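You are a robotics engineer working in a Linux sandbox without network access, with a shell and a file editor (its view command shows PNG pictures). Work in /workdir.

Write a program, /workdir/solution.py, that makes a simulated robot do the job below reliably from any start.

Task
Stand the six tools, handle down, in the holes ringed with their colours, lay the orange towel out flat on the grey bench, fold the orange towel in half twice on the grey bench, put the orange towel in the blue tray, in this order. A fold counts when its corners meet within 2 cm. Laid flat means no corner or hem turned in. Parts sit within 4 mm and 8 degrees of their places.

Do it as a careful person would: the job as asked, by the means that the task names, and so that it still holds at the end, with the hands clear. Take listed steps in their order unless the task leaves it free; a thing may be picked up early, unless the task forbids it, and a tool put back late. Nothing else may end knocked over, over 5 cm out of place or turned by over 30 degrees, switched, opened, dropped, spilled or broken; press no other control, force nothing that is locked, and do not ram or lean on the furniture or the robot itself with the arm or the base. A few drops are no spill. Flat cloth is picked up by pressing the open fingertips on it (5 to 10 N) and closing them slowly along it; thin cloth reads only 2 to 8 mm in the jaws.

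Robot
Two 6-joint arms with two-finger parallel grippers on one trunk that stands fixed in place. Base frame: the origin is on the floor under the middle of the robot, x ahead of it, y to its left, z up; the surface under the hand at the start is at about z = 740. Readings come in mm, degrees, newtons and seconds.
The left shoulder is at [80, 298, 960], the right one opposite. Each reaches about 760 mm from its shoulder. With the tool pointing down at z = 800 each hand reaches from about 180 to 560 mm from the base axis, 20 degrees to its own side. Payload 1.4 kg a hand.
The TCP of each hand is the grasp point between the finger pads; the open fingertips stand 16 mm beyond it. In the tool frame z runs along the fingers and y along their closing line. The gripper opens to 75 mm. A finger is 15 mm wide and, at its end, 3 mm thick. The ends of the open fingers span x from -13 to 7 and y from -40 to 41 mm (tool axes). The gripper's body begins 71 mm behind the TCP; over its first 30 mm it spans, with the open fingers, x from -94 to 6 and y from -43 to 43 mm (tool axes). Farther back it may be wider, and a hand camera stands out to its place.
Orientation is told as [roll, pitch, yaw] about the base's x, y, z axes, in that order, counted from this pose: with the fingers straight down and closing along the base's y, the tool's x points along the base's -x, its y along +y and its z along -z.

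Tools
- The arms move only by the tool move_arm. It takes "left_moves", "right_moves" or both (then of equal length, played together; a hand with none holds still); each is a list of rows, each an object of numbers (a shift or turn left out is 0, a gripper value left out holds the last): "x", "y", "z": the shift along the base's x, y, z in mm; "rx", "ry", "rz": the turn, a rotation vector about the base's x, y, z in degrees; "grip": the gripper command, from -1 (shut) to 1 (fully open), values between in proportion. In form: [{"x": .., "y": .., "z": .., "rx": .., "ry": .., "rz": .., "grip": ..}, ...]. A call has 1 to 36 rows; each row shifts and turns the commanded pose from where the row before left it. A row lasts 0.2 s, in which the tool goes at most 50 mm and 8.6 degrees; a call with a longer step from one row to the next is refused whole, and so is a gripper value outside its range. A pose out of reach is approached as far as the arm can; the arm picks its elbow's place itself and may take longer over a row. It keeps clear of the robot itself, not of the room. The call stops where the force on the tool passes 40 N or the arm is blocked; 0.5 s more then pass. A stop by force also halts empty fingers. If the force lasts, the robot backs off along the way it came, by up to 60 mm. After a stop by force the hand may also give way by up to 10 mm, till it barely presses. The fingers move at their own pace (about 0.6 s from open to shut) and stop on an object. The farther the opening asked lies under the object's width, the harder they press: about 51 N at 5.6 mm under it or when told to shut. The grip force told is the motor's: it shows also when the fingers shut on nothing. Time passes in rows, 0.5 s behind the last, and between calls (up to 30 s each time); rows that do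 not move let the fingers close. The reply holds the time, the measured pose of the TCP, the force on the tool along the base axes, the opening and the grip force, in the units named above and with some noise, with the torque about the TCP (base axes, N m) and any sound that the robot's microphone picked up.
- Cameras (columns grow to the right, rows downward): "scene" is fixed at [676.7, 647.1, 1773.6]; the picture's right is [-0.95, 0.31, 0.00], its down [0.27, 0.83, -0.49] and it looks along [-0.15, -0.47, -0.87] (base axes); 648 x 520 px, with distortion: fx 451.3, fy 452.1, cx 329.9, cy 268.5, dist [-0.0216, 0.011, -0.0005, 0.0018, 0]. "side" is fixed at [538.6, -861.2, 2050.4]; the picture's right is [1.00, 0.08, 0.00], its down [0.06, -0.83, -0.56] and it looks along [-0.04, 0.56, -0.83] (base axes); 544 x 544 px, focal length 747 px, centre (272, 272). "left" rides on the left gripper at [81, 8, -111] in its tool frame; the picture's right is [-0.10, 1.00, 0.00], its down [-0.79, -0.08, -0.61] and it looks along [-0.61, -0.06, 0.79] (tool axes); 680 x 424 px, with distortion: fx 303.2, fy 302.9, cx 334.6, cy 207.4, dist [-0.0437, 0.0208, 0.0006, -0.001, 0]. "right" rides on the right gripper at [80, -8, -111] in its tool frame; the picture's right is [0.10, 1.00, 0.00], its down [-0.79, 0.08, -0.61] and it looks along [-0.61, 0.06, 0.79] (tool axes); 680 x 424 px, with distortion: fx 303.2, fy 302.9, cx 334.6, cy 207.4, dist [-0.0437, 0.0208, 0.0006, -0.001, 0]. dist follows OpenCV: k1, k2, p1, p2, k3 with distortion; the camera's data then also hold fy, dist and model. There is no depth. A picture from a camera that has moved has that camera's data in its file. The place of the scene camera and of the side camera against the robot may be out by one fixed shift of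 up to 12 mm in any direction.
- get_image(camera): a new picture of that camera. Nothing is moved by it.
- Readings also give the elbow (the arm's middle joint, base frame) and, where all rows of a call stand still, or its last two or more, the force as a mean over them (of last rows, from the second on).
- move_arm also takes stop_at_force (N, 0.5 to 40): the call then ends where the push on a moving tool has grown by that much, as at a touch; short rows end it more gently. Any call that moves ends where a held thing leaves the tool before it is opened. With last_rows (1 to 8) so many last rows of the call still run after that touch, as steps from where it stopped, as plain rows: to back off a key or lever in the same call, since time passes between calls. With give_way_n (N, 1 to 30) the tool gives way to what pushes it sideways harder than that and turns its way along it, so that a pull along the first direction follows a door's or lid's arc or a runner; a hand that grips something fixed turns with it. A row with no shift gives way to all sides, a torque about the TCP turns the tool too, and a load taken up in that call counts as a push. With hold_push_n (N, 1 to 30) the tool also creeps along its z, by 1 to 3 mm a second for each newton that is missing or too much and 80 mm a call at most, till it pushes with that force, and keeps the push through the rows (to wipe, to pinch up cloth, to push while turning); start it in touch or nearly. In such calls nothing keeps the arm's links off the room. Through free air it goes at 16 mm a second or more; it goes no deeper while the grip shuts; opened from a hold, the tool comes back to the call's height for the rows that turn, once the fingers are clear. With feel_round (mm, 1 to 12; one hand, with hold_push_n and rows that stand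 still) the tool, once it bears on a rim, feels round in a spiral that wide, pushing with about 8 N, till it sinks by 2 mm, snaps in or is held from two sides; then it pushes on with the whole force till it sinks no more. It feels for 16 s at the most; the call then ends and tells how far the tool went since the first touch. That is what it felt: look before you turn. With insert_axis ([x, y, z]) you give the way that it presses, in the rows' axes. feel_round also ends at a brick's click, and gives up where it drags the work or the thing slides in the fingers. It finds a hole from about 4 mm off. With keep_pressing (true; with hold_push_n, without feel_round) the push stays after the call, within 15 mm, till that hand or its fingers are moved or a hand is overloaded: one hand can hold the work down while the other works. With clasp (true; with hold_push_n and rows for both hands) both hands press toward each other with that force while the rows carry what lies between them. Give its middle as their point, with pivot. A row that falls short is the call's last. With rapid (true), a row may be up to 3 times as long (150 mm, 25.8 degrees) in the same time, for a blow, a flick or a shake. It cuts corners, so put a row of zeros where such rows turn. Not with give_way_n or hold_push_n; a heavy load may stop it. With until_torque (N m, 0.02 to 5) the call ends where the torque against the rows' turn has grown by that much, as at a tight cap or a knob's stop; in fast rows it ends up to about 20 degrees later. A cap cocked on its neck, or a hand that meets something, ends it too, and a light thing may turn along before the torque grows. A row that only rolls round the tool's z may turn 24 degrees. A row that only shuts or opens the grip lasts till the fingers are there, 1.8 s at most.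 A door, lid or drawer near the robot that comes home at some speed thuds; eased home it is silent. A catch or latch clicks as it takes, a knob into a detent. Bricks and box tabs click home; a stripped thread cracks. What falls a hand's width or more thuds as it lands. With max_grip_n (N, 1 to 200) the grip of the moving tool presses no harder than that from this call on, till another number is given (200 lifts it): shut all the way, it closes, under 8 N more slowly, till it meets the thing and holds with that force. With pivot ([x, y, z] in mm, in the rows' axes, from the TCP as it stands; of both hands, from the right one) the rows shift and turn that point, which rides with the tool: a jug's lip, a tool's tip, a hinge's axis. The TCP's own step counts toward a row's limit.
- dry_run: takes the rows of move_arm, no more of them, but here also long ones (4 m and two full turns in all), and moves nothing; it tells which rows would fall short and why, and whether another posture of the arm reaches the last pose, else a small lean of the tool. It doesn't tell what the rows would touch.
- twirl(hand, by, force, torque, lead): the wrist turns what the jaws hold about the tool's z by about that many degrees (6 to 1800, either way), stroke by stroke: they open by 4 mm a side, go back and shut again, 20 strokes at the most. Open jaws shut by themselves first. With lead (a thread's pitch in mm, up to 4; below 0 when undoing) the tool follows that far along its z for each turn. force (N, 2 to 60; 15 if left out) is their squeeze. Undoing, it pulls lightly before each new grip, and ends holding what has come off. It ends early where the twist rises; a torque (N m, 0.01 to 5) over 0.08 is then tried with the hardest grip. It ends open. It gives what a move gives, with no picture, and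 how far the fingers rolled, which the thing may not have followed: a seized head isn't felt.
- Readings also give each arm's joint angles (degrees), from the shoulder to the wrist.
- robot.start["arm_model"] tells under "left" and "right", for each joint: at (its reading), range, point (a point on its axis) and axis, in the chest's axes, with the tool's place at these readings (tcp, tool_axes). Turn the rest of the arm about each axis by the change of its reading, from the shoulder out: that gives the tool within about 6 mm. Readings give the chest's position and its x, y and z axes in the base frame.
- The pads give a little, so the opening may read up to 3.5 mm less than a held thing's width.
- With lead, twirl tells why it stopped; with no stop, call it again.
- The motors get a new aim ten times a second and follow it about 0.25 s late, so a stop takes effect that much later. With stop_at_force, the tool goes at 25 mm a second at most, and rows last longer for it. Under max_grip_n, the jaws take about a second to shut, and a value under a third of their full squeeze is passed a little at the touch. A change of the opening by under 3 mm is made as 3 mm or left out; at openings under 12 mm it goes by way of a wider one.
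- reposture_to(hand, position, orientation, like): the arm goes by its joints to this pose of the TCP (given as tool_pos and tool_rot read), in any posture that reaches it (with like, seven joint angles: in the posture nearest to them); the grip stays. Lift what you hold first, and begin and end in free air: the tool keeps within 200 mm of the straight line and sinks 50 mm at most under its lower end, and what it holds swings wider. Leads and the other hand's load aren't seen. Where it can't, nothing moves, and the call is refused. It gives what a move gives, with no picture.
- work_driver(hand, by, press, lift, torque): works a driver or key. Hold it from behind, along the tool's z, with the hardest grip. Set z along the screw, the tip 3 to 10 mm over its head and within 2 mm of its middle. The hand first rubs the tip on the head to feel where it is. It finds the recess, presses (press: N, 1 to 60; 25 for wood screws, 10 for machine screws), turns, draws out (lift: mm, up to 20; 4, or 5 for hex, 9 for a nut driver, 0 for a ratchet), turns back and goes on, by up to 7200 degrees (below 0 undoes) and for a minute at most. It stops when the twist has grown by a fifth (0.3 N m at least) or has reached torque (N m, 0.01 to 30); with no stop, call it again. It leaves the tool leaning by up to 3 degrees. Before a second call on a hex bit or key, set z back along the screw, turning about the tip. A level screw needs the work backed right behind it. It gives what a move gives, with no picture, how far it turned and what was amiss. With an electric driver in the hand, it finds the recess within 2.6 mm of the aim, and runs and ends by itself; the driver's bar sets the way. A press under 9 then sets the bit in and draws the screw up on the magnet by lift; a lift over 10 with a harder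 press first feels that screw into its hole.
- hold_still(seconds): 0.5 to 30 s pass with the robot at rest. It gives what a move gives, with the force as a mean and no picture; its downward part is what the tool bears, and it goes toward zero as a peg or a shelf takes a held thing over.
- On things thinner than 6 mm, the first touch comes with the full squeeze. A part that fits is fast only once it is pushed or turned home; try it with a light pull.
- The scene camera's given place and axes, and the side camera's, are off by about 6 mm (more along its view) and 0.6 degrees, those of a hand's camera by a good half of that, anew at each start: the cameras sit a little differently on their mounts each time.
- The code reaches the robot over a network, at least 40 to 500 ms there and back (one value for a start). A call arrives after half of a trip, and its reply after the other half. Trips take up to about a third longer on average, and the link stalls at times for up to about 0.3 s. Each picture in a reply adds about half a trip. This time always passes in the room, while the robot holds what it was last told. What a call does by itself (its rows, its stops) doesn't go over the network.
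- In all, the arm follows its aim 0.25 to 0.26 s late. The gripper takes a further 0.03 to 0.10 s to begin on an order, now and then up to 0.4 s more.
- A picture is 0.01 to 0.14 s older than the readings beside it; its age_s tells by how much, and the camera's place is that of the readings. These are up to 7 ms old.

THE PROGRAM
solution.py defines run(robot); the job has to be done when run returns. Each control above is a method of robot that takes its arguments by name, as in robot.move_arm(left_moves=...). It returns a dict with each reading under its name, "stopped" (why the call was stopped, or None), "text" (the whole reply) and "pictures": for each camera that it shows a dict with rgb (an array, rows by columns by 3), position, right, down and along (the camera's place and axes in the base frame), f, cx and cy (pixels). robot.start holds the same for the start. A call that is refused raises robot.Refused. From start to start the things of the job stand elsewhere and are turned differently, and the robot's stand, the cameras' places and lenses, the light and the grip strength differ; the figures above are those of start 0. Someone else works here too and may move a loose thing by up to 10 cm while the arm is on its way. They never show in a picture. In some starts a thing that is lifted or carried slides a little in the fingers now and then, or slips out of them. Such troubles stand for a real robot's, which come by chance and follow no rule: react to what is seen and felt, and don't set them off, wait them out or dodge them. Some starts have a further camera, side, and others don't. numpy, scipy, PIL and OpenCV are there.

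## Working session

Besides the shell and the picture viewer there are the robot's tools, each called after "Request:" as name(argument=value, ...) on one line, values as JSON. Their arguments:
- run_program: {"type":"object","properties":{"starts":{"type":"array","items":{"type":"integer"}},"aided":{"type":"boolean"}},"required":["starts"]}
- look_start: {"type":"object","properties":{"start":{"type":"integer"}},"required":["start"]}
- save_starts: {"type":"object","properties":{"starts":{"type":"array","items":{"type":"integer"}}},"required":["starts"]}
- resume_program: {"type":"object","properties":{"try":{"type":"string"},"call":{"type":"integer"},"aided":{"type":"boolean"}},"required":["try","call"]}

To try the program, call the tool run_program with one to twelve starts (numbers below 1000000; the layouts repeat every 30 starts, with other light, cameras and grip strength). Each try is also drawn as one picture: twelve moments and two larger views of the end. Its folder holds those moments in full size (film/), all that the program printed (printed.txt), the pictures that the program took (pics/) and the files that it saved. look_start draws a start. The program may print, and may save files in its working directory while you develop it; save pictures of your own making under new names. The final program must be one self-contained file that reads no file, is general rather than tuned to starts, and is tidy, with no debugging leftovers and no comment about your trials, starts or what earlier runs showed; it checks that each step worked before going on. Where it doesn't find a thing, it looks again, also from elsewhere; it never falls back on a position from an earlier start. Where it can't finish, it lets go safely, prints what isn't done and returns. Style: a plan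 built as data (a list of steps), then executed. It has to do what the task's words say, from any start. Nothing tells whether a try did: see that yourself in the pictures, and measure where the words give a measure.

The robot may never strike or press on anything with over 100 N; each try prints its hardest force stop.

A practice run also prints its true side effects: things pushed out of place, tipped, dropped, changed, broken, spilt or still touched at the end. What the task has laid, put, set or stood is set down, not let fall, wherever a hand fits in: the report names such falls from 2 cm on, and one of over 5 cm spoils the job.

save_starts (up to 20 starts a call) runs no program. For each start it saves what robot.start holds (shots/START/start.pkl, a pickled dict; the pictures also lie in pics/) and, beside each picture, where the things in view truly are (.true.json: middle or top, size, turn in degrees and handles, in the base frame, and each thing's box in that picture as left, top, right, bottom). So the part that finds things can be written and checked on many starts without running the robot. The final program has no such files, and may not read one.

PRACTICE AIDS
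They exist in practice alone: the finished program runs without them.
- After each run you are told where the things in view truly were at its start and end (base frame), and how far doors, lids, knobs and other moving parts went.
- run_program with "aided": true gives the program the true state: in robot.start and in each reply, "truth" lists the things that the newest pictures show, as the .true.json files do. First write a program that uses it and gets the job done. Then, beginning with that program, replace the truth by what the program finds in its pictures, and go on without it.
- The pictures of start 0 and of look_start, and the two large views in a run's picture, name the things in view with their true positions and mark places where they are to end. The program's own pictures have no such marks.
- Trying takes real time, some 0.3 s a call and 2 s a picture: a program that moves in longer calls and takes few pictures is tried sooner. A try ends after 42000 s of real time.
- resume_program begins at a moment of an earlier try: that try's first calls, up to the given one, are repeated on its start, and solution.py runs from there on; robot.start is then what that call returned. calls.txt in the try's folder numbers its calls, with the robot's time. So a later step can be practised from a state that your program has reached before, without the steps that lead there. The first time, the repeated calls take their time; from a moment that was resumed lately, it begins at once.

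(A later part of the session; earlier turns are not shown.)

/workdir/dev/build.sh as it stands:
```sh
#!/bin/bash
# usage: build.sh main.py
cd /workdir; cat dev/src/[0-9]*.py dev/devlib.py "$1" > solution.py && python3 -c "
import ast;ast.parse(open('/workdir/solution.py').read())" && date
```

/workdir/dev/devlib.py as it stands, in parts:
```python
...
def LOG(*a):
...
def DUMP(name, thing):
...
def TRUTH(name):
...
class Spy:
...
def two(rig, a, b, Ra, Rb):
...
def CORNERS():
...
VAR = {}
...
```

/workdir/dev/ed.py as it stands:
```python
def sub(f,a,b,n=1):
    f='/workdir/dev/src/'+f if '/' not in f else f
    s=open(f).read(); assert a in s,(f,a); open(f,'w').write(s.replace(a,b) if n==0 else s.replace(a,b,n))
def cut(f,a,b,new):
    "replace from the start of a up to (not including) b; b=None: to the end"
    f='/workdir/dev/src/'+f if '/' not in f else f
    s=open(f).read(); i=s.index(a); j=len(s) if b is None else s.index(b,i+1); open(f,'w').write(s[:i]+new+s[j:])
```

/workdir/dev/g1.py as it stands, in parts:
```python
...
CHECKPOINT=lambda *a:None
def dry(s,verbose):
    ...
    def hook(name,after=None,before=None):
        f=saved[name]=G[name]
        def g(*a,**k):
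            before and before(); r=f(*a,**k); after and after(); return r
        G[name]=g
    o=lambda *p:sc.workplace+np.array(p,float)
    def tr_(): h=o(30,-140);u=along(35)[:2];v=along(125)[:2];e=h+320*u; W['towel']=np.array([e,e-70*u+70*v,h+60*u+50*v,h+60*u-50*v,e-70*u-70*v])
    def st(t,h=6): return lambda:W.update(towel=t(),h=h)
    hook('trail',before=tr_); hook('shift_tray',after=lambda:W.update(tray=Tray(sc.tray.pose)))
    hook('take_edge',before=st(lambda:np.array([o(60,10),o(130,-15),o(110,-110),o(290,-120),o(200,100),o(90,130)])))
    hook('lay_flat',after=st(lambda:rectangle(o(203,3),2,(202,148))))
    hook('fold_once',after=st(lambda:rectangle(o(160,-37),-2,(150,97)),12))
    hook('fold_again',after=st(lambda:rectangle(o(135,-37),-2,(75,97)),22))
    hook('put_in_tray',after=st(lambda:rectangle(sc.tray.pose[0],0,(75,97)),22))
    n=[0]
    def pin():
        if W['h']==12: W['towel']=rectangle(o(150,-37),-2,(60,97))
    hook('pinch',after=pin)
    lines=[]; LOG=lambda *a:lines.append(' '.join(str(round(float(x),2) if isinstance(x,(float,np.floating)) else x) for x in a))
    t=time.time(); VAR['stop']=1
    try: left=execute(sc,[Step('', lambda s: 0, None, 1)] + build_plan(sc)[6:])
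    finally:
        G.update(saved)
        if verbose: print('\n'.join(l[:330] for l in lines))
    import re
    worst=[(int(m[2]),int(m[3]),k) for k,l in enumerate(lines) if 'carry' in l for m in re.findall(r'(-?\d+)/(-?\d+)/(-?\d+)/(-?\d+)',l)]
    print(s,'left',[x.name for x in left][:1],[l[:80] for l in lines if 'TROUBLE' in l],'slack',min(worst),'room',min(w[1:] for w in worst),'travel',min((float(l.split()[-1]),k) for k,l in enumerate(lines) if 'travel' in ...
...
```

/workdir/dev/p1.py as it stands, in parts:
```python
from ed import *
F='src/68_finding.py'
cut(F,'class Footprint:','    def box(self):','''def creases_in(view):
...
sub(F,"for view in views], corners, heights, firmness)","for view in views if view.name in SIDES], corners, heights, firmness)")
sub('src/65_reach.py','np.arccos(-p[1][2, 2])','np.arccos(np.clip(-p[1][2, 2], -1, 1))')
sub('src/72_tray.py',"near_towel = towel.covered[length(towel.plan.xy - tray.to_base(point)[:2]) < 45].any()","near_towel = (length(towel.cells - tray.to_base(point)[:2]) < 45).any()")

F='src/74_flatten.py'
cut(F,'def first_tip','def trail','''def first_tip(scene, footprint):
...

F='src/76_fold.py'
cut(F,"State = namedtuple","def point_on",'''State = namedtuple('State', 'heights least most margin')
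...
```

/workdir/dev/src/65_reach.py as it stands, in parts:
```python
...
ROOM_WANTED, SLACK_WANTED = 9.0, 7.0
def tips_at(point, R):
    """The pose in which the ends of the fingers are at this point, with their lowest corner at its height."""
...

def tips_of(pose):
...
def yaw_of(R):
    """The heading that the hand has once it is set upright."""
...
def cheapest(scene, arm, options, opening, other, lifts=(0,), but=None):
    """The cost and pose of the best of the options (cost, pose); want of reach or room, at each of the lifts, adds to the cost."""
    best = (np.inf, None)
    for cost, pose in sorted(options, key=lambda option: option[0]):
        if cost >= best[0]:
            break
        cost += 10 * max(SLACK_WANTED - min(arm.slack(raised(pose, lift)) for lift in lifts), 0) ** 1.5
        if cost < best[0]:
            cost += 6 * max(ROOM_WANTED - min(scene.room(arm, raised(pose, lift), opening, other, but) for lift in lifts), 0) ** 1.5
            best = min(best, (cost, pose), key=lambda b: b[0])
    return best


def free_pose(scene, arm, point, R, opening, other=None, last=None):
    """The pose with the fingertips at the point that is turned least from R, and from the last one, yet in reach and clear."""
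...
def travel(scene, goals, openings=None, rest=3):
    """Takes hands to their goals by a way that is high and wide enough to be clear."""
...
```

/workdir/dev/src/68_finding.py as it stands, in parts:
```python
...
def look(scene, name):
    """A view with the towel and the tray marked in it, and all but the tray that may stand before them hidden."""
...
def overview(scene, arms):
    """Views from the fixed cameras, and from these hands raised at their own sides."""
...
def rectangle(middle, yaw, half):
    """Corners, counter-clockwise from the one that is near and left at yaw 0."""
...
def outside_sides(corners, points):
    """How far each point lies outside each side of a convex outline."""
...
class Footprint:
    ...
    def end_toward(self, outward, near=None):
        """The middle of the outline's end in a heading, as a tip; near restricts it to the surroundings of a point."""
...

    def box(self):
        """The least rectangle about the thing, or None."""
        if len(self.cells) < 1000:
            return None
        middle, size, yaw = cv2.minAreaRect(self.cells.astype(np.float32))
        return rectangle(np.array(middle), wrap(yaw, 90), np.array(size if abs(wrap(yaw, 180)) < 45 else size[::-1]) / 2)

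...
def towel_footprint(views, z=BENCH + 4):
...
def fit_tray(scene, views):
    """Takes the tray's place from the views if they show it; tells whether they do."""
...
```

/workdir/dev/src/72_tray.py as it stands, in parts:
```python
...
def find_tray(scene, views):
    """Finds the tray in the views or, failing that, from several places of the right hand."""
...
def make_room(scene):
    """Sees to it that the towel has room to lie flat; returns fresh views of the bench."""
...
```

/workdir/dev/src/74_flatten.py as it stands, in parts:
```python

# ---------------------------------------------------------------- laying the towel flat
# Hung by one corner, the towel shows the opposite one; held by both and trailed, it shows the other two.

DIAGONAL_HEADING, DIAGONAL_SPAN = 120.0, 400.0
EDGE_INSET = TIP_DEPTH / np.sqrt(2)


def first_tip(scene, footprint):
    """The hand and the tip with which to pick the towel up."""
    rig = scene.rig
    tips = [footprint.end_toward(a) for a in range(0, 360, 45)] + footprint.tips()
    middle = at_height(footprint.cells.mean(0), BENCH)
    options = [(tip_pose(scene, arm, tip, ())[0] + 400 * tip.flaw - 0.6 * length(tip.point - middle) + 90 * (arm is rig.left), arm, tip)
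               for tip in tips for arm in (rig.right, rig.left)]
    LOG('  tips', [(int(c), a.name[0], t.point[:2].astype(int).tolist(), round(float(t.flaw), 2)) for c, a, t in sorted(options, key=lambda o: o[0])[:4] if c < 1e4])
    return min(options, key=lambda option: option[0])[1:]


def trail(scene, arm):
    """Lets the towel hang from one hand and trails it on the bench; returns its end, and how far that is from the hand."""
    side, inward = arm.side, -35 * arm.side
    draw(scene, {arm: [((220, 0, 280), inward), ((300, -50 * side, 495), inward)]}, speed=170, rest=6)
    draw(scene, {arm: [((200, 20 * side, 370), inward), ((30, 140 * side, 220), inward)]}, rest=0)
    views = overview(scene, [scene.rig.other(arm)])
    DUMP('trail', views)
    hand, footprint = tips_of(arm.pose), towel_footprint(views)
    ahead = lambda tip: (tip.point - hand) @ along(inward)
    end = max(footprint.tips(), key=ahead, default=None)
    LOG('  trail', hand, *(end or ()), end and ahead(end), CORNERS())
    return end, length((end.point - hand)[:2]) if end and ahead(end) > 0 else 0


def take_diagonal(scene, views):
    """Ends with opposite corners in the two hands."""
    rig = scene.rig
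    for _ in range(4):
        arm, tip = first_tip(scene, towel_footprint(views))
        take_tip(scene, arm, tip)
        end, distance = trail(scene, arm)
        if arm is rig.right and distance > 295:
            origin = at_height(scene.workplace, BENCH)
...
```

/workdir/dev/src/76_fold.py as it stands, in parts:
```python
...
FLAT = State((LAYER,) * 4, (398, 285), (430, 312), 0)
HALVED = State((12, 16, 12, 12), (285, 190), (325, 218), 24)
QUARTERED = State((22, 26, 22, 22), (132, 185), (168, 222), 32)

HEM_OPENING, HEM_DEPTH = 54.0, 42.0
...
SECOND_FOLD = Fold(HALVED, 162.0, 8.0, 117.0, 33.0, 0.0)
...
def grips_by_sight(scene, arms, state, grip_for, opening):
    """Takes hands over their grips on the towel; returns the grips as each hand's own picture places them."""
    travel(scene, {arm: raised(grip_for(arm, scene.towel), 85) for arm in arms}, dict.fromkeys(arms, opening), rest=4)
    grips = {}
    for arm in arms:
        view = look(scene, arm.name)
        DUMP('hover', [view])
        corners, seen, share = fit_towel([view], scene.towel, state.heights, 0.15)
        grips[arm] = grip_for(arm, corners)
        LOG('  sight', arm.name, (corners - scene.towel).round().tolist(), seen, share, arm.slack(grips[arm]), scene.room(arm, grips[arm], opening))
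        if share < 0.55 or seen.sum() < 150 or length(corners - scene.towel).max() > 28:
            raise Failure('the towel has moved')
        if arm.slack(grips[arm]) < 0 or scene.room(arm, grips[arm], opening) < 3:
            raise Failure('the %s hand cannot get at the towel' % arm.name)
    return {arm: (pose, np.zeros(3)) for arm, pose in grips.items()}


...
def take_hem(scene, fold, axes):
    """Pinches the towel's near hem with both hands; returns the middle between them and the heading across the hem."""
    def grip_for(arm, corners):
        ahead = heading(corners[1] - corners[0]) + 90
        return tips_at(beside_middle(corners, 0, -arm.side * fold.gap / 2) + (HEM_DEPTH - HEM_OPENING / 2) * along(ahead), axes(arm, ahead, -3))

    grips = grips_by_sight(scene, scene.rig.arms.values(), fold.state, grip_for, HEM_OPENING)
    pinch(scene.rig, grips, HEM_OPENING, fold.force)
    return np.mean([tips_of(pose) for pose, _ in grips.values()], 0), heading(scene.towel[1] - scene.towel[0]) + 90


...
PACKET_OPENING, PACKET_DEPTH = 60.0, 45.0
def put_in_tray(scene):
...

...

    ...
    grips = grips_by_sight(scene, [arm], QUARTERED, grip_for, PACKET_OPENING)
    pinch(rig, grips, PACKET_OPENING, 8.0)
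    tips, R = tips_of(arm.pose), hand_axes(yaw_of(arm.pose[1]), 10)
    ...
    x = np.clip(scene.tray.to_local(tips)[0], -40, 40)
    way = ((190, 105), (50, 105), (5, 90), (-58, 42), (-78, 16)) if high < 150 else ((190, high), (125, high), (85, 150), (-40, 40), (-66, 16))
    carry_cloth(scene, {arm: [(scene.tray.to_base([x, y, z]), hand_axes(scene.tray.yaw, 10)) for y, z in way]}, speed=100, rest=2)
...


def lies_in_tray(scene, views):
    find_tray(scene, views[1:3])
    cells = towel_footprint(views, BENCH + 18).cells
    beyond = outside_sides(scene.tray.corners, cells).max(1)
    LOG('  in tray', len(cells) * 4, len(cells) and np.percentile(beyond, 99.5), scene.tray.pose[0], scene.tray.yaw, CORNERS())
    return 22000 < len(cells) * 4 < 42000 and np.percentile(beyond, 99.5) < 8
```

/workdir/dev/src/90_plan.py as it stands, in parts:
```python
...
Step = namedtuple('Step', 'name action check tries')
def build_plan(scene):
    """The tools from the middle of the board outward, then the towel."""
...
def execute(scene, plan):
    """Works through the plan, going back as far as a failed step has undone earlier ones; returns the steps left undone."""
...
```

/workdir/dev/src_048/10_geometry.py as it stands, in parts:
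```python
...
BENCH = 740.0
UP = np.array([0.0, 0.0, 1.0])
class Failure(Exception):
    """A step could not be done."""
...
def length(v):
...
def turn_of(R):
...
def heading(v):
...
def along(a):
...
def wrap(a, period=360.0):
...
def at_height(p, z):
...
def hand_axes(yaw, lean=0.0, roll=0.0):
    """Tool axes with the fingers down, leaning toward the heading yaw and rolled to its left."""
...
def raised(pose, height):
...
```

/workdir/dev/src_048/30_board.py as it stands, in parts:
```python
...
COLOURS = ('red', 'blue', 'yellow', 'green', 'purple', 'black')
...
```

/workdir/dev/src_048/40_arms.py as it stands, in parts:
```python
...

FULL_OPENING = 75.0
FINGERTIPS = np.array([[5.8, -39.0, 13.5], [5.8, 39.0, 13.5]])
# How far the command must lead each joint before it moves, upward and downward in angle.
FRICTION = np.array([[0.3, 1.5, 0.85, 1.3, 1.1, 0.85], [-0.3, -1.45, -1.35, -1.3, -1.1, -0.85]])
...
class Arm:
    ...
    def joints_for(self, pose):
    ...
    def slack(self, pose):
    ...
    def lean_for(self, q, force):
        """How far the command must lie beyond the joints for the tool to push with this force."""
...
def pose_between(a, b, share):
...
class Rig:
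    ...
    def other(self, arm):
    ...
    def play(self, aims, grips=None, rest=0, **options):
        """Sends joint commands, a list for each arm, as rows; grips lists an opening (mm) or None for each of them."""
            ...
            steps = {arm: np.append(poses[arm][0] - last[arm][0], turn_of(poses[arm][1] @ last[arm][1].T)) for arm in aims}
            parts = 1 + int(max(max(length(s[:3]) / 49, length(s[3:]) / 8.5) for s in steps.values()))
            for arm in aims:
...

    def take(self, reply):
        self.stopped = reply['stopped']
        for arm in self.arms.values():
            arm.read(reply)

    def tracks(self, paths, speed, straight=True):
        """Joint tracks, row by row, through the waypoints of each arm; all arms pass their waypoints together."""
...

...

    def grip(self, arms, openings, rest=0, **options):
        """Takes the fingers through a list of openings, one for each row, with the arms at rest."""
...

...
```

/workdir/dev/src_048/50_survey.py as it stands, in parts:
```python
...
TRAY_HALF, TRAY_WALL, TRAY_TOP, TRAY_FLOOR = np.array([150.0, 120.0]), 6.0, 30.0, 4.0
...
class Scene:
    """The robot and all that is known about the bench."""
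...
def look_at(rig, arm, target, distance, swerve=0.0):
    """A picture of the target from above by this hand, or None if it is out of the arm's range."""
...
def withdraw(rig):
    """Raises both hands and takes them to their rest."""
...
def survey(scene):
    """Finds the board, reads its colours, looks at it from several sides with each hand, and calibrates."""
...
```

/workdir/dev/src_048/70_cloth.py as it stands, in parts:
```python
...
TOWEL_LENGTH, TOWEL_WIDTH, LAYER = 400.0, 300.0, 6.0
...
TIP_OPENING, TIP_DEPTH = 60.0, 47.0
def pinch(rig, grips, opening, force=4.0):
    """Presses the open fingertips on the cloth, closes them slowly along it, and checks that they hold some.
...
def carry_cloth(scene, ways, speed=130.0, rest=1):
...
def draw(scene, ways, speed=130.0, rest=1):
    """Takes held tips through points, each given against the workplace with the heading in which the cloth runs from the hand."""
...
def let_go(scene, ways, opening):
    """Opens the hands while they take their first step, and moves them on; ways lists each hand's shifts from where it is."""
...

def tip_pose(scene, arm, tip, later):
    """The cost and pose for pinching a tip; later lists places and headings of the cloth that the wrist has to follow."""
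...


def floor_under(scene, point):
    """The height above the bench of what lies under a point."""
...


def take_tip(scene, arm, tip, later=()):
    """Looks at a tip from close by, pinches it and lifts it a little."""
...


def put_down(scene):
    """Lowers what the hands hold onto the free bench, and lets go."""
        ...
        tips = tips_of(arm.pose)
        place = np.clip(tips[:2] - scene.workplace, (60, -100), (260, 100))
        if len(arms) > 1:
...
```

View /workdir/dev/m.png

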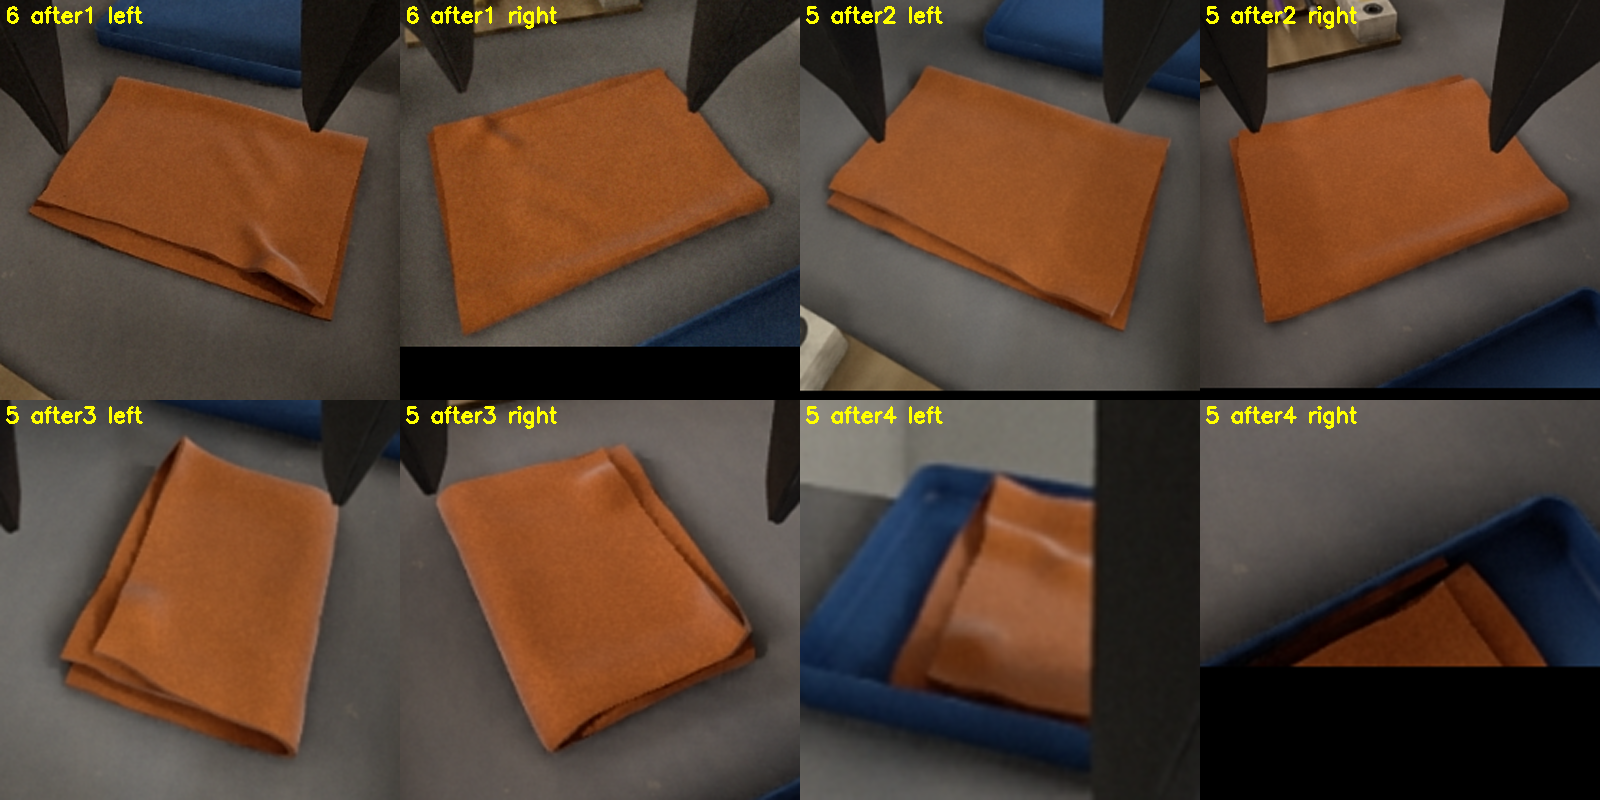

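```bash
cd /workdir/dev; cp -r src src_049; cat > p2.py <<'E'
from ed import *
# ---- arms
sub('40_arms.py', """            parts = 1 + int(max(max(length(s[:3]) / 49, length(s[3:]) / 8.5) for s in steps.values()))""",
"""            parts = 1 + int(max(max(length(s[:3]) / 49, length(s[3:]) / 8.5) for s in steps.values()) / (3 if options.get('rapid') else 1))""")
sub('40_arms.py', """        self.stopped = reply['stopped']
""", """        self.stopped = reply['stopped'] or next((key for key in reply if 'out of reach' in key and reply[key]), None)
""")
cut('40_arms.py', "    def tracks(self", "    def grip(self", '''    def tracks(self, paths, speed, straight=True, brisk=False):
        """Joint tracks, row by row, through the waypoints of each arm; all arms pass their waypoints together.

        A brisk track keeps its speed through the waypoints; otherwise a row ends at each."""
        poses = {arm: [arm.pose, *path] for arm, path in paths.items()}
        joints = {arm: np.array([arm.joints_for(pose) for pose in poses[arm]]) for arm in paths}
        pace = 12.0 if brisk else 6.5
        rows = 1e-6 + np.max([[max(length(b[0] - a[0]) / (0.2 * speed), length(turn_of(b[1] @ a[1].T)) / pace, abs(step).max() / (pace + 0.5))
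                               for a, b, step in zip(poses[arm], poses[arm][1:], np.diff(joints[arm], axis=0))] for arm in paths], axis=0)
        marks = np.cumsum([0, *(rows if brisk else np.ceil(rows))])
        places = np.interp(np.linspace(0, marks[-1], int(np.ceil(marks[-1])) + 1)[1:], marks, np.arange(len(marks)))
        legs = [(k, place - k) for place in places for k in [min(int(place), len(rows) - 1)]]
        return {arm: [arm.joints_for(pose_between(poses[arm][k], poses[arm][k + 1], s)) if straight else q[k] + s * (q[k + 1] - q[k]) for k, s in legs]
                for arm, q in joints.items()}

    def move(self, paths, speed=160.0, straight=True, openings=None, rest=1, push=None):
        """Moves the arms through their waypoints, setting the openings at the outset and pushing as told all along."""
        aims, options = {}, {'rapid': True} if speed >= BRISK else {}
        for arm, track in self.tracks(paths, speed, straight, speed >= BRISK).items():
            track = [np.clip(q, [-170, -80, 20, -86, -86, -116], [170, 115, 172, 86, 86, 116]) for q in track]
            aims[arm] = [a + (0 if push is None else arm.lean_for(q, push)) for a, q in zip(arm.aims(track), track)]
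        grips = {arm: [opening] * len(aims[arm]) for arm, opening in (openings or {}).items()}
        return self.play(aims, grips, rest, **options)

''')
sub('40_arms.py', "FULL_OPENING = 75.0\n", "FULL_OPENING = 75.0\nBRISK = 240.0  # mm a second at which hanging cloth trails behind the hand\n")
# ---- reach: keep off the wrist's singular posture
sub('65_reach.py', """        cost += 10 * max(SLACK_WANTED - min(arm.slack(raised(pose, lift)) for lift in lifts), 0) ** 1.5
""", """        cost += 10 * max(SLACK_WANTED - min(arm.slack(raised(pose, lift)) for lift in lifts), 0) ** 1.5 + 6 * max(abs(arm.joints_for(pose)[4]) - 55, 0)
""")
# ---- cloth
cut('70_cloth.py', "def tip_pose(", "def floor_under", '''def tip_pose(scene, arm, tip):
    """The cost and pose for pinching a tip, best with the hand's front toward its own side of the cloth."""
    point = tip.point + (TIP_DEPTH - TIP_OPENING / 2) * along(tip.inward) + floor_under(scene, tip.point) * UP
    options = [(abs(wrap(swerve, 180)) + 30 * (swerve > 90) + 0.4 * abs(lean), tips_at(point, hand_axes(tip.inward + 90 * arm.side + swerve, lean)))
               for swerve in (*range(-50, 51, 10), *range(130, 231, 10)) for lean in (0, 8, 16, 22, 28, 33, 38, 43, -8, -16)]
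    return cheapest(scene, arm, options, TIP_OPENING, scene.rig.other(arm).pose, (0, 70))


''')
cut('70_cloth.py', "def take_tip(", "def put_down", '''def take_tip(scene, arm, tip):
    """Looks at a tip from close by, pinches it and lifts it a little."""
    def pose_for(tip):
        cost, pose = tip_pose(scene, arm, tip)
        if cost > 160:
            raise Failure('the %s hand cannot get at the towel' % arm.name)
        return pose

    for _ in range(3):
        travel(scene, {arm: raised(pose_for(tip), 70)}, {arm: TIP_OPENING}, rest=4)
        view = look(scene, arm.name)
        DUMP('tip', [view])
        footprint, sought = towel_footprint([view]), tip
        tip = footprint.tip_near(sought.point, 35) or footprint.end_toward(sought.inward + 180, sought.point)
        LOG('  tip', arm.name, *sought, 'seen', *tip, CORNERS())
        if length(tip.point - sought.point) < 40:
            break
    pose = pose_for(tip)
    if length(turn_of(pose[1] @ arm.pose[1].T)) > 25:
        travel(scene, {arm: raised(pose, 70)}, rest=0)
    pinch(scene.rig, {arm: (pose, 8 * along(tip.inward))}, TIP_OPENING)
    scene.holds[arm] = hand_axes(90 * arm.side + wrap(yaw_of(pose[1]) - tip.inward + 90, 180))
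    carry_cloth(scene, {arm: [(tips_of(pose) + 45 * UP + 20 * along(tip.inward), pose[1])]}, rest=0)


''')
sub('68_finding.py', "    def box(self):", '''    def tip_near(self, point, within):
        return min((tip for tip in self.tips() if length(tip.point - point) < within), key=lambda tip: length(tip.point - point), default=None)

    def box(self):''')
sub('70_cloth.py', """        place = np.clip(tips[:2] - scene.workplace, (60, -100), (260, 100))""", """        place = np.clip(tips[:2] - scene.workplace, (40, -140), (260, 140))""")
open('src/74_flatten.py', 'w').write('''

# ---------------------------------------------------------------- laying the towel flat
# Hung by one corner, the towel shows the opposite one; held by both and trailed, it shows the other two.
# Held by a hem and trailed, it lays the opposite hem out clean. Places are given against the workplace.

DIAGONAL_SPAN, EDGE_INSET = 400.0, TIP_DEPTH / np.sqrt(2)


def first_tip(scene, footprint):
    """The hand and the tip with which to pick the towel up."""
    rig = scene.rig
    tips = [footprint.end_toward(a) for a in range(0, 360, 45)] + footprint.tips()
    middle = at_height(footprint.cells.mean(0), BENCH)
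    options = [(tip_pose(scene, arm, tip)[0] + 400 * tip.flaw - 0.6 * length(tip.point - middle) + 60 * (arm is rig.left), arm, tip)
               for tip in tips for arm in (rig.right, rig.left)]
    LOG('  tips', [(int(c), a.name[0], t.point[:2].astype(int).tolist(), round(float(t.flaw), 2)) for c, a, t in sorted(options, key=lambda o: o[0])[:4] if c < 1e4])
    return min(options, key=lambda option: option[0])[1:]


def trail(scene, arm):
    """Lets the towel hang from one hand and trails it on the bench; returns its end."""
    side, inward = arm.side, -40 * arm.side
    draw(scene, {arm: [((220, 0, 280), inward), ((310, -70 * side, 485), inward)]}, speed=170, rest=7)
    draw(scene, {arm: [((255, -23 * side, 468), inward), ((25, 170 * side, 210), inward)]}, speed=BRISK, rest=0)
    views = overview(scene, [scene.rig.other(arm)])
    DUMP('trail', views)
    end = towel_footprint(views).end_toward(inward)
    LOG('  trail', tips_of(arm.pose), *end, length((end.point - tips_of(arm.pose))[:2]), CORNERS())
    return end


def take_diagonal(scene, footprint):
    """Ends with opposite corners in the two hands. A towel that hangs short is taken anew by its end, which is a corner."""
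    arm, tip = first_tip(scene, footprint)
    for _ in range(4):
        take_tip(scene, arm, tip)
        tip = trail(scene, arm)
        if length((tip.point - tips_of(arm.pose))[:2]) > 300:
            return take_tip(scene, scene.rig.other(arm), tip)
        put_down(scene)
        footprint = towel_footprint(overview(scene, scene.rig.arms.values()))
        arm, tip = scene.rig.right, footprint.end_toward(tip.inward + 180, tip.point)
    raise Failure('the towel does not hang out')


def side_by_side(scene, y, gap, *way):
    """Both hands' ways through places given as x, height, slack in the gap, and the heading in which the cloth runs from the right hand."""
    return {arm: [((x, y + arm.side * (gap - slack) / 2, height), -inward * arm.side) for x, height, slack, inward in way] for arm in scene.rig.arms.values()}


DIAG = {0: ((330, 290), [(260, 268), (90, 110)], BRISK), 1: ((220, 300), [(316, 300), (90, 110)], BRISK), 2: ((400, 275), [(150, 195)], 110)}
AWAY = {0: ((40, 410), [(110, 396), (340, 170)]), 1: ((275, 415), [(155, 415), (340, 215)])}
TOWARD = {0: ((450, 410), [(380, 396)]), 1: ((275, 415), [(395, 415)]), 2: ((340, 415), [(425, 415)])}


def trade_corner(scene):
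    """From the hold by opposite corners, takes the right hand to the corner that shares a short hem with the left one."""
    rig, both = scene.rig, partial(side_by_side, scene, -25, DIAGONAL_SPAN)
    for k in VAR.get('diag', [0]):
        (x, z), way, speed = DIAG[k]
        draw(scene, both((x - 60, 300, 25, 90), (x, z, 0, 90)), rest=7)
        LOG('  diagonal', rig.left.width, rig.right.width, CORNERS())
        draw(scene, both(*[(x, z, 0, 90) for x, z in way], (20, 48, 10, 90)), speed=speed, rest=0)
        DUMP('diag%d' % k, [look(scene, 'scene')])
        LOG('  DIAG', k, scene.workplace, CORNERS())
    draw(scene, {rig.right: [((40, -150, 25), 90)]}, speed=90)
    let_go(scene, {rig.right: [8 * UP, 100 * UP]}, 40)
    expected = at_height(scene.workplace + [235, 57], BENCH)
    travel(scene, {rig.right: free_pose(scene, rig.right, expected + [0, -70, 130], hand_axes(90), TIP_OPENING, rig.left.pose)}, {rig.right: TIP_OPENING}, rest=4)
    views = [look(scene, name) for name in ['right', *rig.fixed]]
    DUMP('tips', views)
    take_tip(scene, rig.right, towel_footprint(views).end_toward(25, expected))


def near_hem(scene, footprint):
    """The left and the right tip of a short hem that lies toward the robot and in reach, or None."""
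    rig, found = scene.rig, []
    tips = [tip for tip in footprint.tips() if tip.flaw < 0.35]
    for left in tips:
        for right in tips:
            span, run = length(left.point - right.point), heading(right.point - left.point)
            angles = wrap(np.array([left.inward - run, run + 180 - right.inward]))
            if 215 < span < 320 and abs(wrap(run + 90)) < 40 and abs(angles - 45).max() < 35:
                cost = max(tip_pose(scene, rig.left, left)[0], tip_pose(scene, rig.right, right)[0])
                LOG('  hem', left.point, right.point, span, angles, left.flaw, right.flaw, cost, footprint.area)
                found += [(left.flaw + right.flaw - span / 500, left, right)] * bool(cost < 150)
    return min(found, key=lambda hem: hem[0])[1:] if found and footprint.area > 0.4 * TOWEL_LENGTH * TOWEL_WIDTH else None


def hem_gap(scene):
    """How far apart the hands may take the hem that they hold."""
    return min(length(tips_of(scene.rig.left.pose) - tips_of(scene.rig.right.pose)) + 30, TOWEL_WIDTH - 2 * EDGE_INSET + 6)


def lay_away(scene, inward):
    """Lets the towel hang by the held hem and trails it away from the robot, so that the other hem lies clean and near."""
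    both = partial(side_by_side, scene, -12, hem_gap(scene))
    for k in VAR.get('away', [1]):
        (x, z), way = AWAY[k]
        draw(scene, both((200, 200, 10, inward), (200, 390, 3, inward), (x, z, 0, inward)), rest=8)
        LOG('  edge', *[arm.width for arm in scene.rig.arms.values()], CORNERS())
        draw(scene, both(*[(x, z, 0, inward) for x, z in way]), speed=BRISK, rest=0)
        draw(scene, both((350, 35, 10, inward)), rest=0)
        DUMP('away%d' % k, [look(scene, 'scene')])
        LOG('  AWAY', k, scene.workplace, CORNERS())
    let_go(scene, dict.fromkeys(scene.rig.arms.values(), [8 * UP, 110 * UP]), 50)


def lay_toward(scene):
    """Lets the towel hang by the held hem and trails it toward the robot, so that it lies flat."""
    arms, both = scene.rig.arms.values(), partial(side_by_side, scene, 0, hem_gap(scene))
    for k in VAR.get('toward', [1]):
        (x, z), way = TOWARD[k]
        draw(scene, both((120, 200, 8, 30), (x - 90, 390, 3, 20), (x, z, 0, 20)), rest=8)
        LOG('  edge', *[arm.width for arm in arms], CORNERS())
        draw(scene, both(*[(x, z, 0, 20) for x, z in way], (EDGE_INSET + 50, 50, 0, 40)), speed=BRISK, rest=0)
        draw(scene, both((EDGE_INSET, 10, 0, 45)), speed=80, rest=2)
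        DUMP('toward%d' % k, [look(scene, 'scene')])
        LOG('  TOWARD', k, scene.workplace, CORNERS(), TRUTH('orange towel') and TRUTH('orange towel').get('top_z'))
    let_go(scene, {arm: [np.array([-3, 3 * arm.side, 6]), np.array([-12, 12 * arm.side, 70])] for arm in arms}, 40)


def take_near_hem(scene):
    """Takes both corners of the near hem if there is one; otherwise returns the towel's footprint."""
    footprint = towel_footprint(make_room(scene))
    hem = near_hem(scene, footprint)
    for arm, tip in zip(scene.rig.arms.values(), hem or ()):
        take_tip(scene, arm, tip)
    return None if hem else footprint


def lay_flat(scene):
    """Spreads the towel out on the workplace, whatever state it is in."""
    footprint = take_near_hem(scene)
    if footprint:
        take_diagonal(scene, footprint)
        trade_corner(scene)
    lay_away(scene, 160 if footprint else 20)
    if take_near_hem(scene):
        raise Failure('no hem lies clean')
    lay_toward(scene)
''')
sub('76_fold.py', "(285, 190), (325, 218), 24)", "(285, 190), (325, 218), 65)")
sub('76_fold.py', "(132, 185), (168, 222), 32)", "(132, 185), (168, 222), 60)")
sub('76_fold.py', "    return {arm: (pose, np.zeros(3)) for arm, pose in grips.items()}", "    return grips")
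sub('76_fold.py', """    pinch(scene.rig, grips, HEM_OPENING, fold.force)
    return np.mean([tips_of(pose) for pose, _ in grips.values()], 0), heading(scene.towel[1] - scene.towel[0]) + 90""",
"""    ahead = heading(scene.towel[1] - scene.towel[0]) + 90
    shift = VAR.get('hemshift', 0) * (fold is SECOND_FOLD) * along(ahead)
    pinch(scene.rig, {arm: (pose, shift) for arm, pose in grips.items()}, HEM_OPENING, fold.force)
    return np.mean([tips_of(pose) for pose in grips.values()], 0) + shift, ahead""")
sub('76_fold.py', "    pinch(rig, grips, PACKET_OPENING, 8.0)", "    pinch(rig, {arm: (grips[arm], np.zeros(3))}, PACKET_OPENING, 8.0)")
sub('76_fold.py', "(-58, 42), (-78, 16))", "(-64, 42), (-86, 16))")
cut('76_fold.py', "def lies_in_tray", None, '''def lies_in_tray(scene, views):
    """Whether the towel lies within the tray's walls, as seen from above."""
    find_tray(scene, views[1:3])
    look_at(scene.rig, scene.rig.right, scene.tray.pose[0], 400)
    views = [look(scene, 'right')]
    DUMP('intray', views)
    fit_tray(scene, views)
    cells = towel_footprint(views, BENCH + TRAY_TOP).cells
    beyond = outside_sides(scene.tray.corners, cells).max(1)
    LOG('  in tray', len(cells) * 4, len(cells) and np.percentile(beyond, 99.5), scene.tray.pose[0], scene.tray.yaw, CORNERS())
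    return 22000 < len(cells) * 4 < 42000 and np.percentile(beyond, 99.5) < 4
''')
E
python3 p2.py; sed -n 175,290p src/50_survey.py | grep -n "def look_at" -A14; grep -n "speed=" src/*.py | grep -v "def " | grep -o "speed=[0-9A-Z]*" | sort | uniq -c
```

```text
35:def look_at(rig, arm, target, distance, swerve=0.0):
36-    """A picture of the target from above by this hand, or None if it is out of the arm's range."""
37-    pose = viewing_pose(arm, target, distance, heading(target - arm_base(arm.side)) + swerve)
38-    if pose is None:
39-        return None
40-    rig.move({arm: [raised(arm.pose, max(pose[0][2] - arm.pose[0][2], 0)), (at_height(pose[0], max(pose[0][2], BENCH + 215)), pose[1])]}, straight=False, rest=4)
41-    return rig.look(arm.name)
42-
43-
44-def withdraw(rig):
45-    """Raises both hands and takes them to their rest."""
46-    rig.move({arm: [raised(arm.pose, max(BENCH + 215 - arm.pose[0][2], 0))] for arm in rig.arms.values()}, rest=0)
47-    rig.move({arm: [rest_pose(arm)] for arm in rig.arms.values()}, straight=False, rest=3)
48-
49-
      1 speed=
      2 speed=100
      4 speed=110
      1 speed=120
      1 speed=140
      1 speed=170
      2 speed=25
      1 speed=40
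      1 speed=45
      3 speed=50
      3 speed=60
      2 speed=70
      1 speed=80
      5 speed=90
      3 speed=BRISK
```

```bash
cd /workdir/dev; python3 - <<'E'
from ed import *
sub('/workdir/dev/g1.py',"h=o(30,-140);u=along(35)[:2];v=along(125)[:2];e=h+320*u","h=o(25,-170);u=along(40)[:2];v=along(130)[:2];e=h+350*u")
cut('/workdir/dev/g1.py',"    hook('take_edge'","    hook('fold_once'","""    hook('trade_corner',before=st(lambda:np.array([o(20,170),o(20,-170),o(240,-105),o(180,-25),o(240,57)])))
    hook('lay_away',after=st(lambda:rectangle(o(203,-12),2,(162,145))))
    hook('lay_toward',after=st(lambda:rectangle(o(203,3),2,(204,148))))
""")
sub('/workdir/dev/g1.py',"VAR['stop']=1","VAR.update(until=-1,diag=[0,1,2],away=[0,1],toward=[0,1,2])")
E
cat > t6.py <<'E'
def run(robot):
    robot = Spy(robot)
    scene = Scene(robot); rig = scene.rig
    survey(scene)
    scene.stand.filled = set(COLOURS); scene.board.lying = {}
    withdraw(rig)
    CHECKPOINT('surveyed', scene)
    r = np.random.default_rng(int(abs(robot.start['left_tool_pos'][0] * 10 + robot.start['right_tool_pos'][1] * 1000)))
    VAR.update(until=300, diag=r.permutation(3).tolist(), away=r.permutation(2).tolist(), toward=r.permutation(3).tolist(), hemshift=18)
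    LOG(VAR)
    left = execute(scene, [Step('', lambda s: 0, None, 1)] + build_plan(scene)[6:])
    LOG('LEFT', [s.name for s in left])
E
timeout 550 python3 g1.py 1 8 2>&1 | grep -v "  low\|  shut\|   tray" | sed -n 1,75p | cut -c1-330; timeout 300 python3 g1.py 0 0 4 5 9 2>&1 | tail
```

```text
STEP 
STEP lay the towel flat
   travel 70 0 105.28 123.28
workplace [245.6 -91.5] 86.49 -177.83
   travel 70 0 35.01 53.01
  wall 4 [  0. 117.  29.] [ 479.2 -406.5  740. ] [0.6 0.3 0.4]
   carry {'r': '0/0/24/55'}
   travel 70 0 37.02 55.02
workplace [245.6 -91.5] 86.49 -285.98
  tips [(-43, 'r', [628, -124], 0.06), (0, 'r', [418, -8], 0.12), (25, 'r', [458, -98], 0.22), (43, 'l', [418, -8], 0.12)]
   travel 70 0 81.39 99.39
  tip right [ 628. -124.  740.] 129.58 0.06 seen [ 628. -124.  740.] 129.8 0.06 | [] None
   carry {'r': '39/27/26/77'}
   carry {'r': '9/19/19/134 -20/18/19/158 -49/16/8/173 -50/40/33/187 -35/64/52/191 -69/67/15/183'}
   carry {'r': '-55/57/11/178 -50/56/29/189 -50/40/22/192 -50/24/13/193 -50/7/9/193 -50/0/15/127'}
   travel 70 0 153.69 171.69
  trail [ 270.6 -261.5  950. ] [534. -42. 740.] -141.85 0.8 342.85 | [] None
   travel 70 0 63.64 81.64
  tip left [534. -42. 740.] -141.85 0.8 seen [538. -36. 740.] -138.77 0.08 | [] None
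   carry {'l': '-48/28/31/77'}
   carry {'l': '-32/26/31/76 -15/25/16/87 0/31/14/122 0/40/16/112', 'r': '-33/0/7/190 -16/16/14/188 0/24/8/171 0/32/11/161'}
  diagonal 4 4 | [] None
   carry {'l': '0/24/10/92 0/15/20/83 0/0/13/64 0/0/31/92 0/0/49/50', 'r': '0/24/20/179 0/7/14/177 0/0/21/132 0/0/37/80 0/0/32/44'}
  DIAG 0 [245.6 -91.5] | [] None
   carry {'l': '0/0/28/120 0/7/17/139 0/24/17/171 0/24/9/135', 'r': '0/0/33/101 0/0/12/185 0/15/8/190 0/24/16/187'}
  diagonal 4 4 | [] None
   carry {'l': '0/40/20/118 0/24/25/72 0/0/8/64 0/0/31/92 0/0/49/50', 'r': '0/32/16/167 0/15/17/176 0/0/17/143 0/0/37/80 0/0/32/44'}
  DIAG 1 [245.6 -91.5] | [] None
   carry {'l': '0/0/29/83 0/7/19/70 0/23/20/70 0/48/30/128 0/56/33/92', 'r': '0/0/36/80 0/0/15/143 0/16/13/169 0/40/29/174 0/48/30/167'}
  diagonal 4 4 | [] None
   carry {'l': '0/37/32/71 0/18/19/65 0/7/18/102 0/0/29/99 0/0/49/50', 'r': '0/31/33/175 0/15/21/179 0/0/13/165 0/0/34/91 0/0/32/44'}
  DIAG 2 [245.6 -91.5] | [] None
   carry {'r': '0/0/37/32'}
   carry {'r': '0/0/35/94'}
   travel 70 0 8.52 26.52
   travel 70 0 0.0 11.25
  tip right [478. -34. 740.] -162.3 0.8 seen [486. -34. 740.] -165.83 0.02 | [] None
   carry {'r': '104/16/36/80'}
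   carry {'l': '-23/7/42/11 -46/15/37/20 -70/15/17/30 -69/32/26/55 -70/40/7/73 -69/40/16/85 -70/40/14/106', 'r': '92/10/29/14 81/5/19/19 69/0/7/33 70/15/9/53 70/32/9/67 70/32/7/78 70/40/10/98'}
  edge 4 4 | [] None
   carry {'l': '-69/40/17/88 -70/32/20/66 -70/32/30/57 -70/32/12/52', 'r': '70/32/8/81 70/24/16/61 70/15/15/55 70/15/13/52'}
   carry {'l': '-70/47/59/8 -70/48/58/7', 'r': '69/15/28/65 70/15/34/54'}
  AWAY 0 [245.6 -91.5] | [] None
   carry {'l': '-70/31/47/36 -70/15/17/27 -70/15/17/30 -69/32/26/55 -70/40/7/73 -70/56/21/83', 'r': '70/10/33/45 70/5/21/27 70/0/7/33 70/15/9/53 70/32/9/67 70/40/9/77'}
  edge 4 4 | [] None
   carry {'l': '-69/51/30/82 -69/48/26/94 -69/40/26/74 -70/40/33/65 -70/40/27/61', 'r': '69/35/8/76 70/40/16/86 70/32/20/68 70/24/18/62 70/24/25/58'}
   carry {'l': '-70/35/33/17 -55/32/26/12', 'r': '69/19/35/50 70/15/34/43'}
  AWAY 1 [245.6 -91.5] | [] None
   carry {'l': '-55/39/33/27', 'r': '70/15/13/45'}
   travel 70 0 9.61 27.61
workplace [245.6 -91.5] 86.49 -285.98
  hem [282.  34. 740.] [ 292. -254.  740.] 288.17 [48.5 46.9] 0.06 0.02 0.0 95768.0
   travel 70 0 58.94 76.94
  tip left [282.  34. 740.] -39.47 0.06 seen [282.  36. 740.] -43.34 0.04 | [] None
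   carry {'l': '46/0/28/76'}
   travel 70 0 31.18 49.18
  tip right [ 292. -254.  740.] 45.11 0.02 seen [ 292. -254.  740.] 47.07 0.04 | [] None
   carry {'r': '-42/0/43/41'}
   carry {'l': '53/0/25/52 59/0/9/39 63/15/13/63 66/31/18/83 70/55/24/105 70/72/13/109', 'r': '-51/0/34/52 -60/0/16/39 -63/7/6/63 -66/24/7/83 -70/48/23/105 -70/64/13/109'}
  edge 4 4 | [] None
   carry {'l': '70/67/25/108 70/56/12/108 66/40/24/95 62/24/23/80 58/7/16/61 54/0/24/54 50/0/29/60', 'r': '-70/55/10/108 -70/55/34/108 -66/32/18/95 -62/15/13/80 -58/0/11/61 -54/0/32/54 -50/0/45/46'}
   carry {'l': '45/0/29/31', 'r': '-45/0/31/31'}
  TOWARD 0 [245.6 -91.5] | [] None None
   carry {'l': '52/0/25/52 60/0/9/39 65/15/11/69 70/32/12/98 70/48/21/109', 'r': '-52/0/39/52 -60/0/16/39 -65/15/13/69 -70/32/13/98 -70/39/16/109'}
  edge 4 4 | [] None
   carry {'l': '69/55/23/116 70/64/22/110 66/48/28/103 62/24/18/79 58/7/13/61 54/0/23/54 50/0/29/60', 'r': '-69/51/34/116 -70/56/17/110 -66/40/31/103 -62/15/8/79 -58/0/8/61 -54/0/31/54 -50/0/45/46'}
   carry {'l': '45/0/29/31', 'r': '-45/0/31/31'}
  TOWARD 1 [245.6 -91.5] | [] None None
   carry {'l': '52/0/25/52 60/0/9/39 63/15/18/65 66/24/12/80 70/40/20/98 70/56/23/110', 'r': '-52/0/39/52 -60/0/16/39 -63/7/9/65 -66/24/16/80 -70/32/9/98 -70/48/19/110'}
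  edge 4 4 | [] None
   carry {'l': '69/59/15/112 70/72/25/112 66/48/24/100 62/24/9/81 58/7/10/63 54/0/22/54 50/0/29/60', 'r': '-69/55/24/112 -70/63/27/112 -66/40/20/100 -62/24/22/81 -58/7/20/63 -54/0/30/54 -50/0/45/46'}
   carry {'l': '45/0/29/31', 'r': '-45/0/31/31'}
  TOWARD 2 [245.6 -91.5] | [] None None
   carry {'l': '45/0/29/67', 'r': '-45/0/34/67'}
   travel 70 0 38.26 56.26
0 left [] [] slack (6, 128, 97) room (9, 100) travel (12.25, 42) 28
4 left [] [] slack (6, 53, 75) room (9, 40) travel (25.57, 35) 24
Could not fold the towel in half: the far hem does not lie clean.
5 left ['fold the towel in half'] ['TROUBLE the far hem does not lie clean | [] None'] slack (6, 57, 98) room (9, 50) travel (12.11, 42) 24
9 left [] [] slack (6, 96, 82) room (8, 103) travel (10.52, 42) 29
```

```bash
cd /workdir/dev; python3 - <<'E'
from ed import *
sub('74_flatten.py',"(340, 170)]), 1: ((275, 415), [(155, 415), (340, 215)])}","(315, 190)]), 1: ((270, 415), [(150, 415), (315, 235)])}")
sub('74_flatten.py',"scene, -12, hem_gap","scene, -20, hem_gap")
sub('74_flatten.py',"both((350, 35, 10, inward))","both((325, 35, 10, inward))")
E
cd ..; dev/build.sh dev/t6.py
```

```text
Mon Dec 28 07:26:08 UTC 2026
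```

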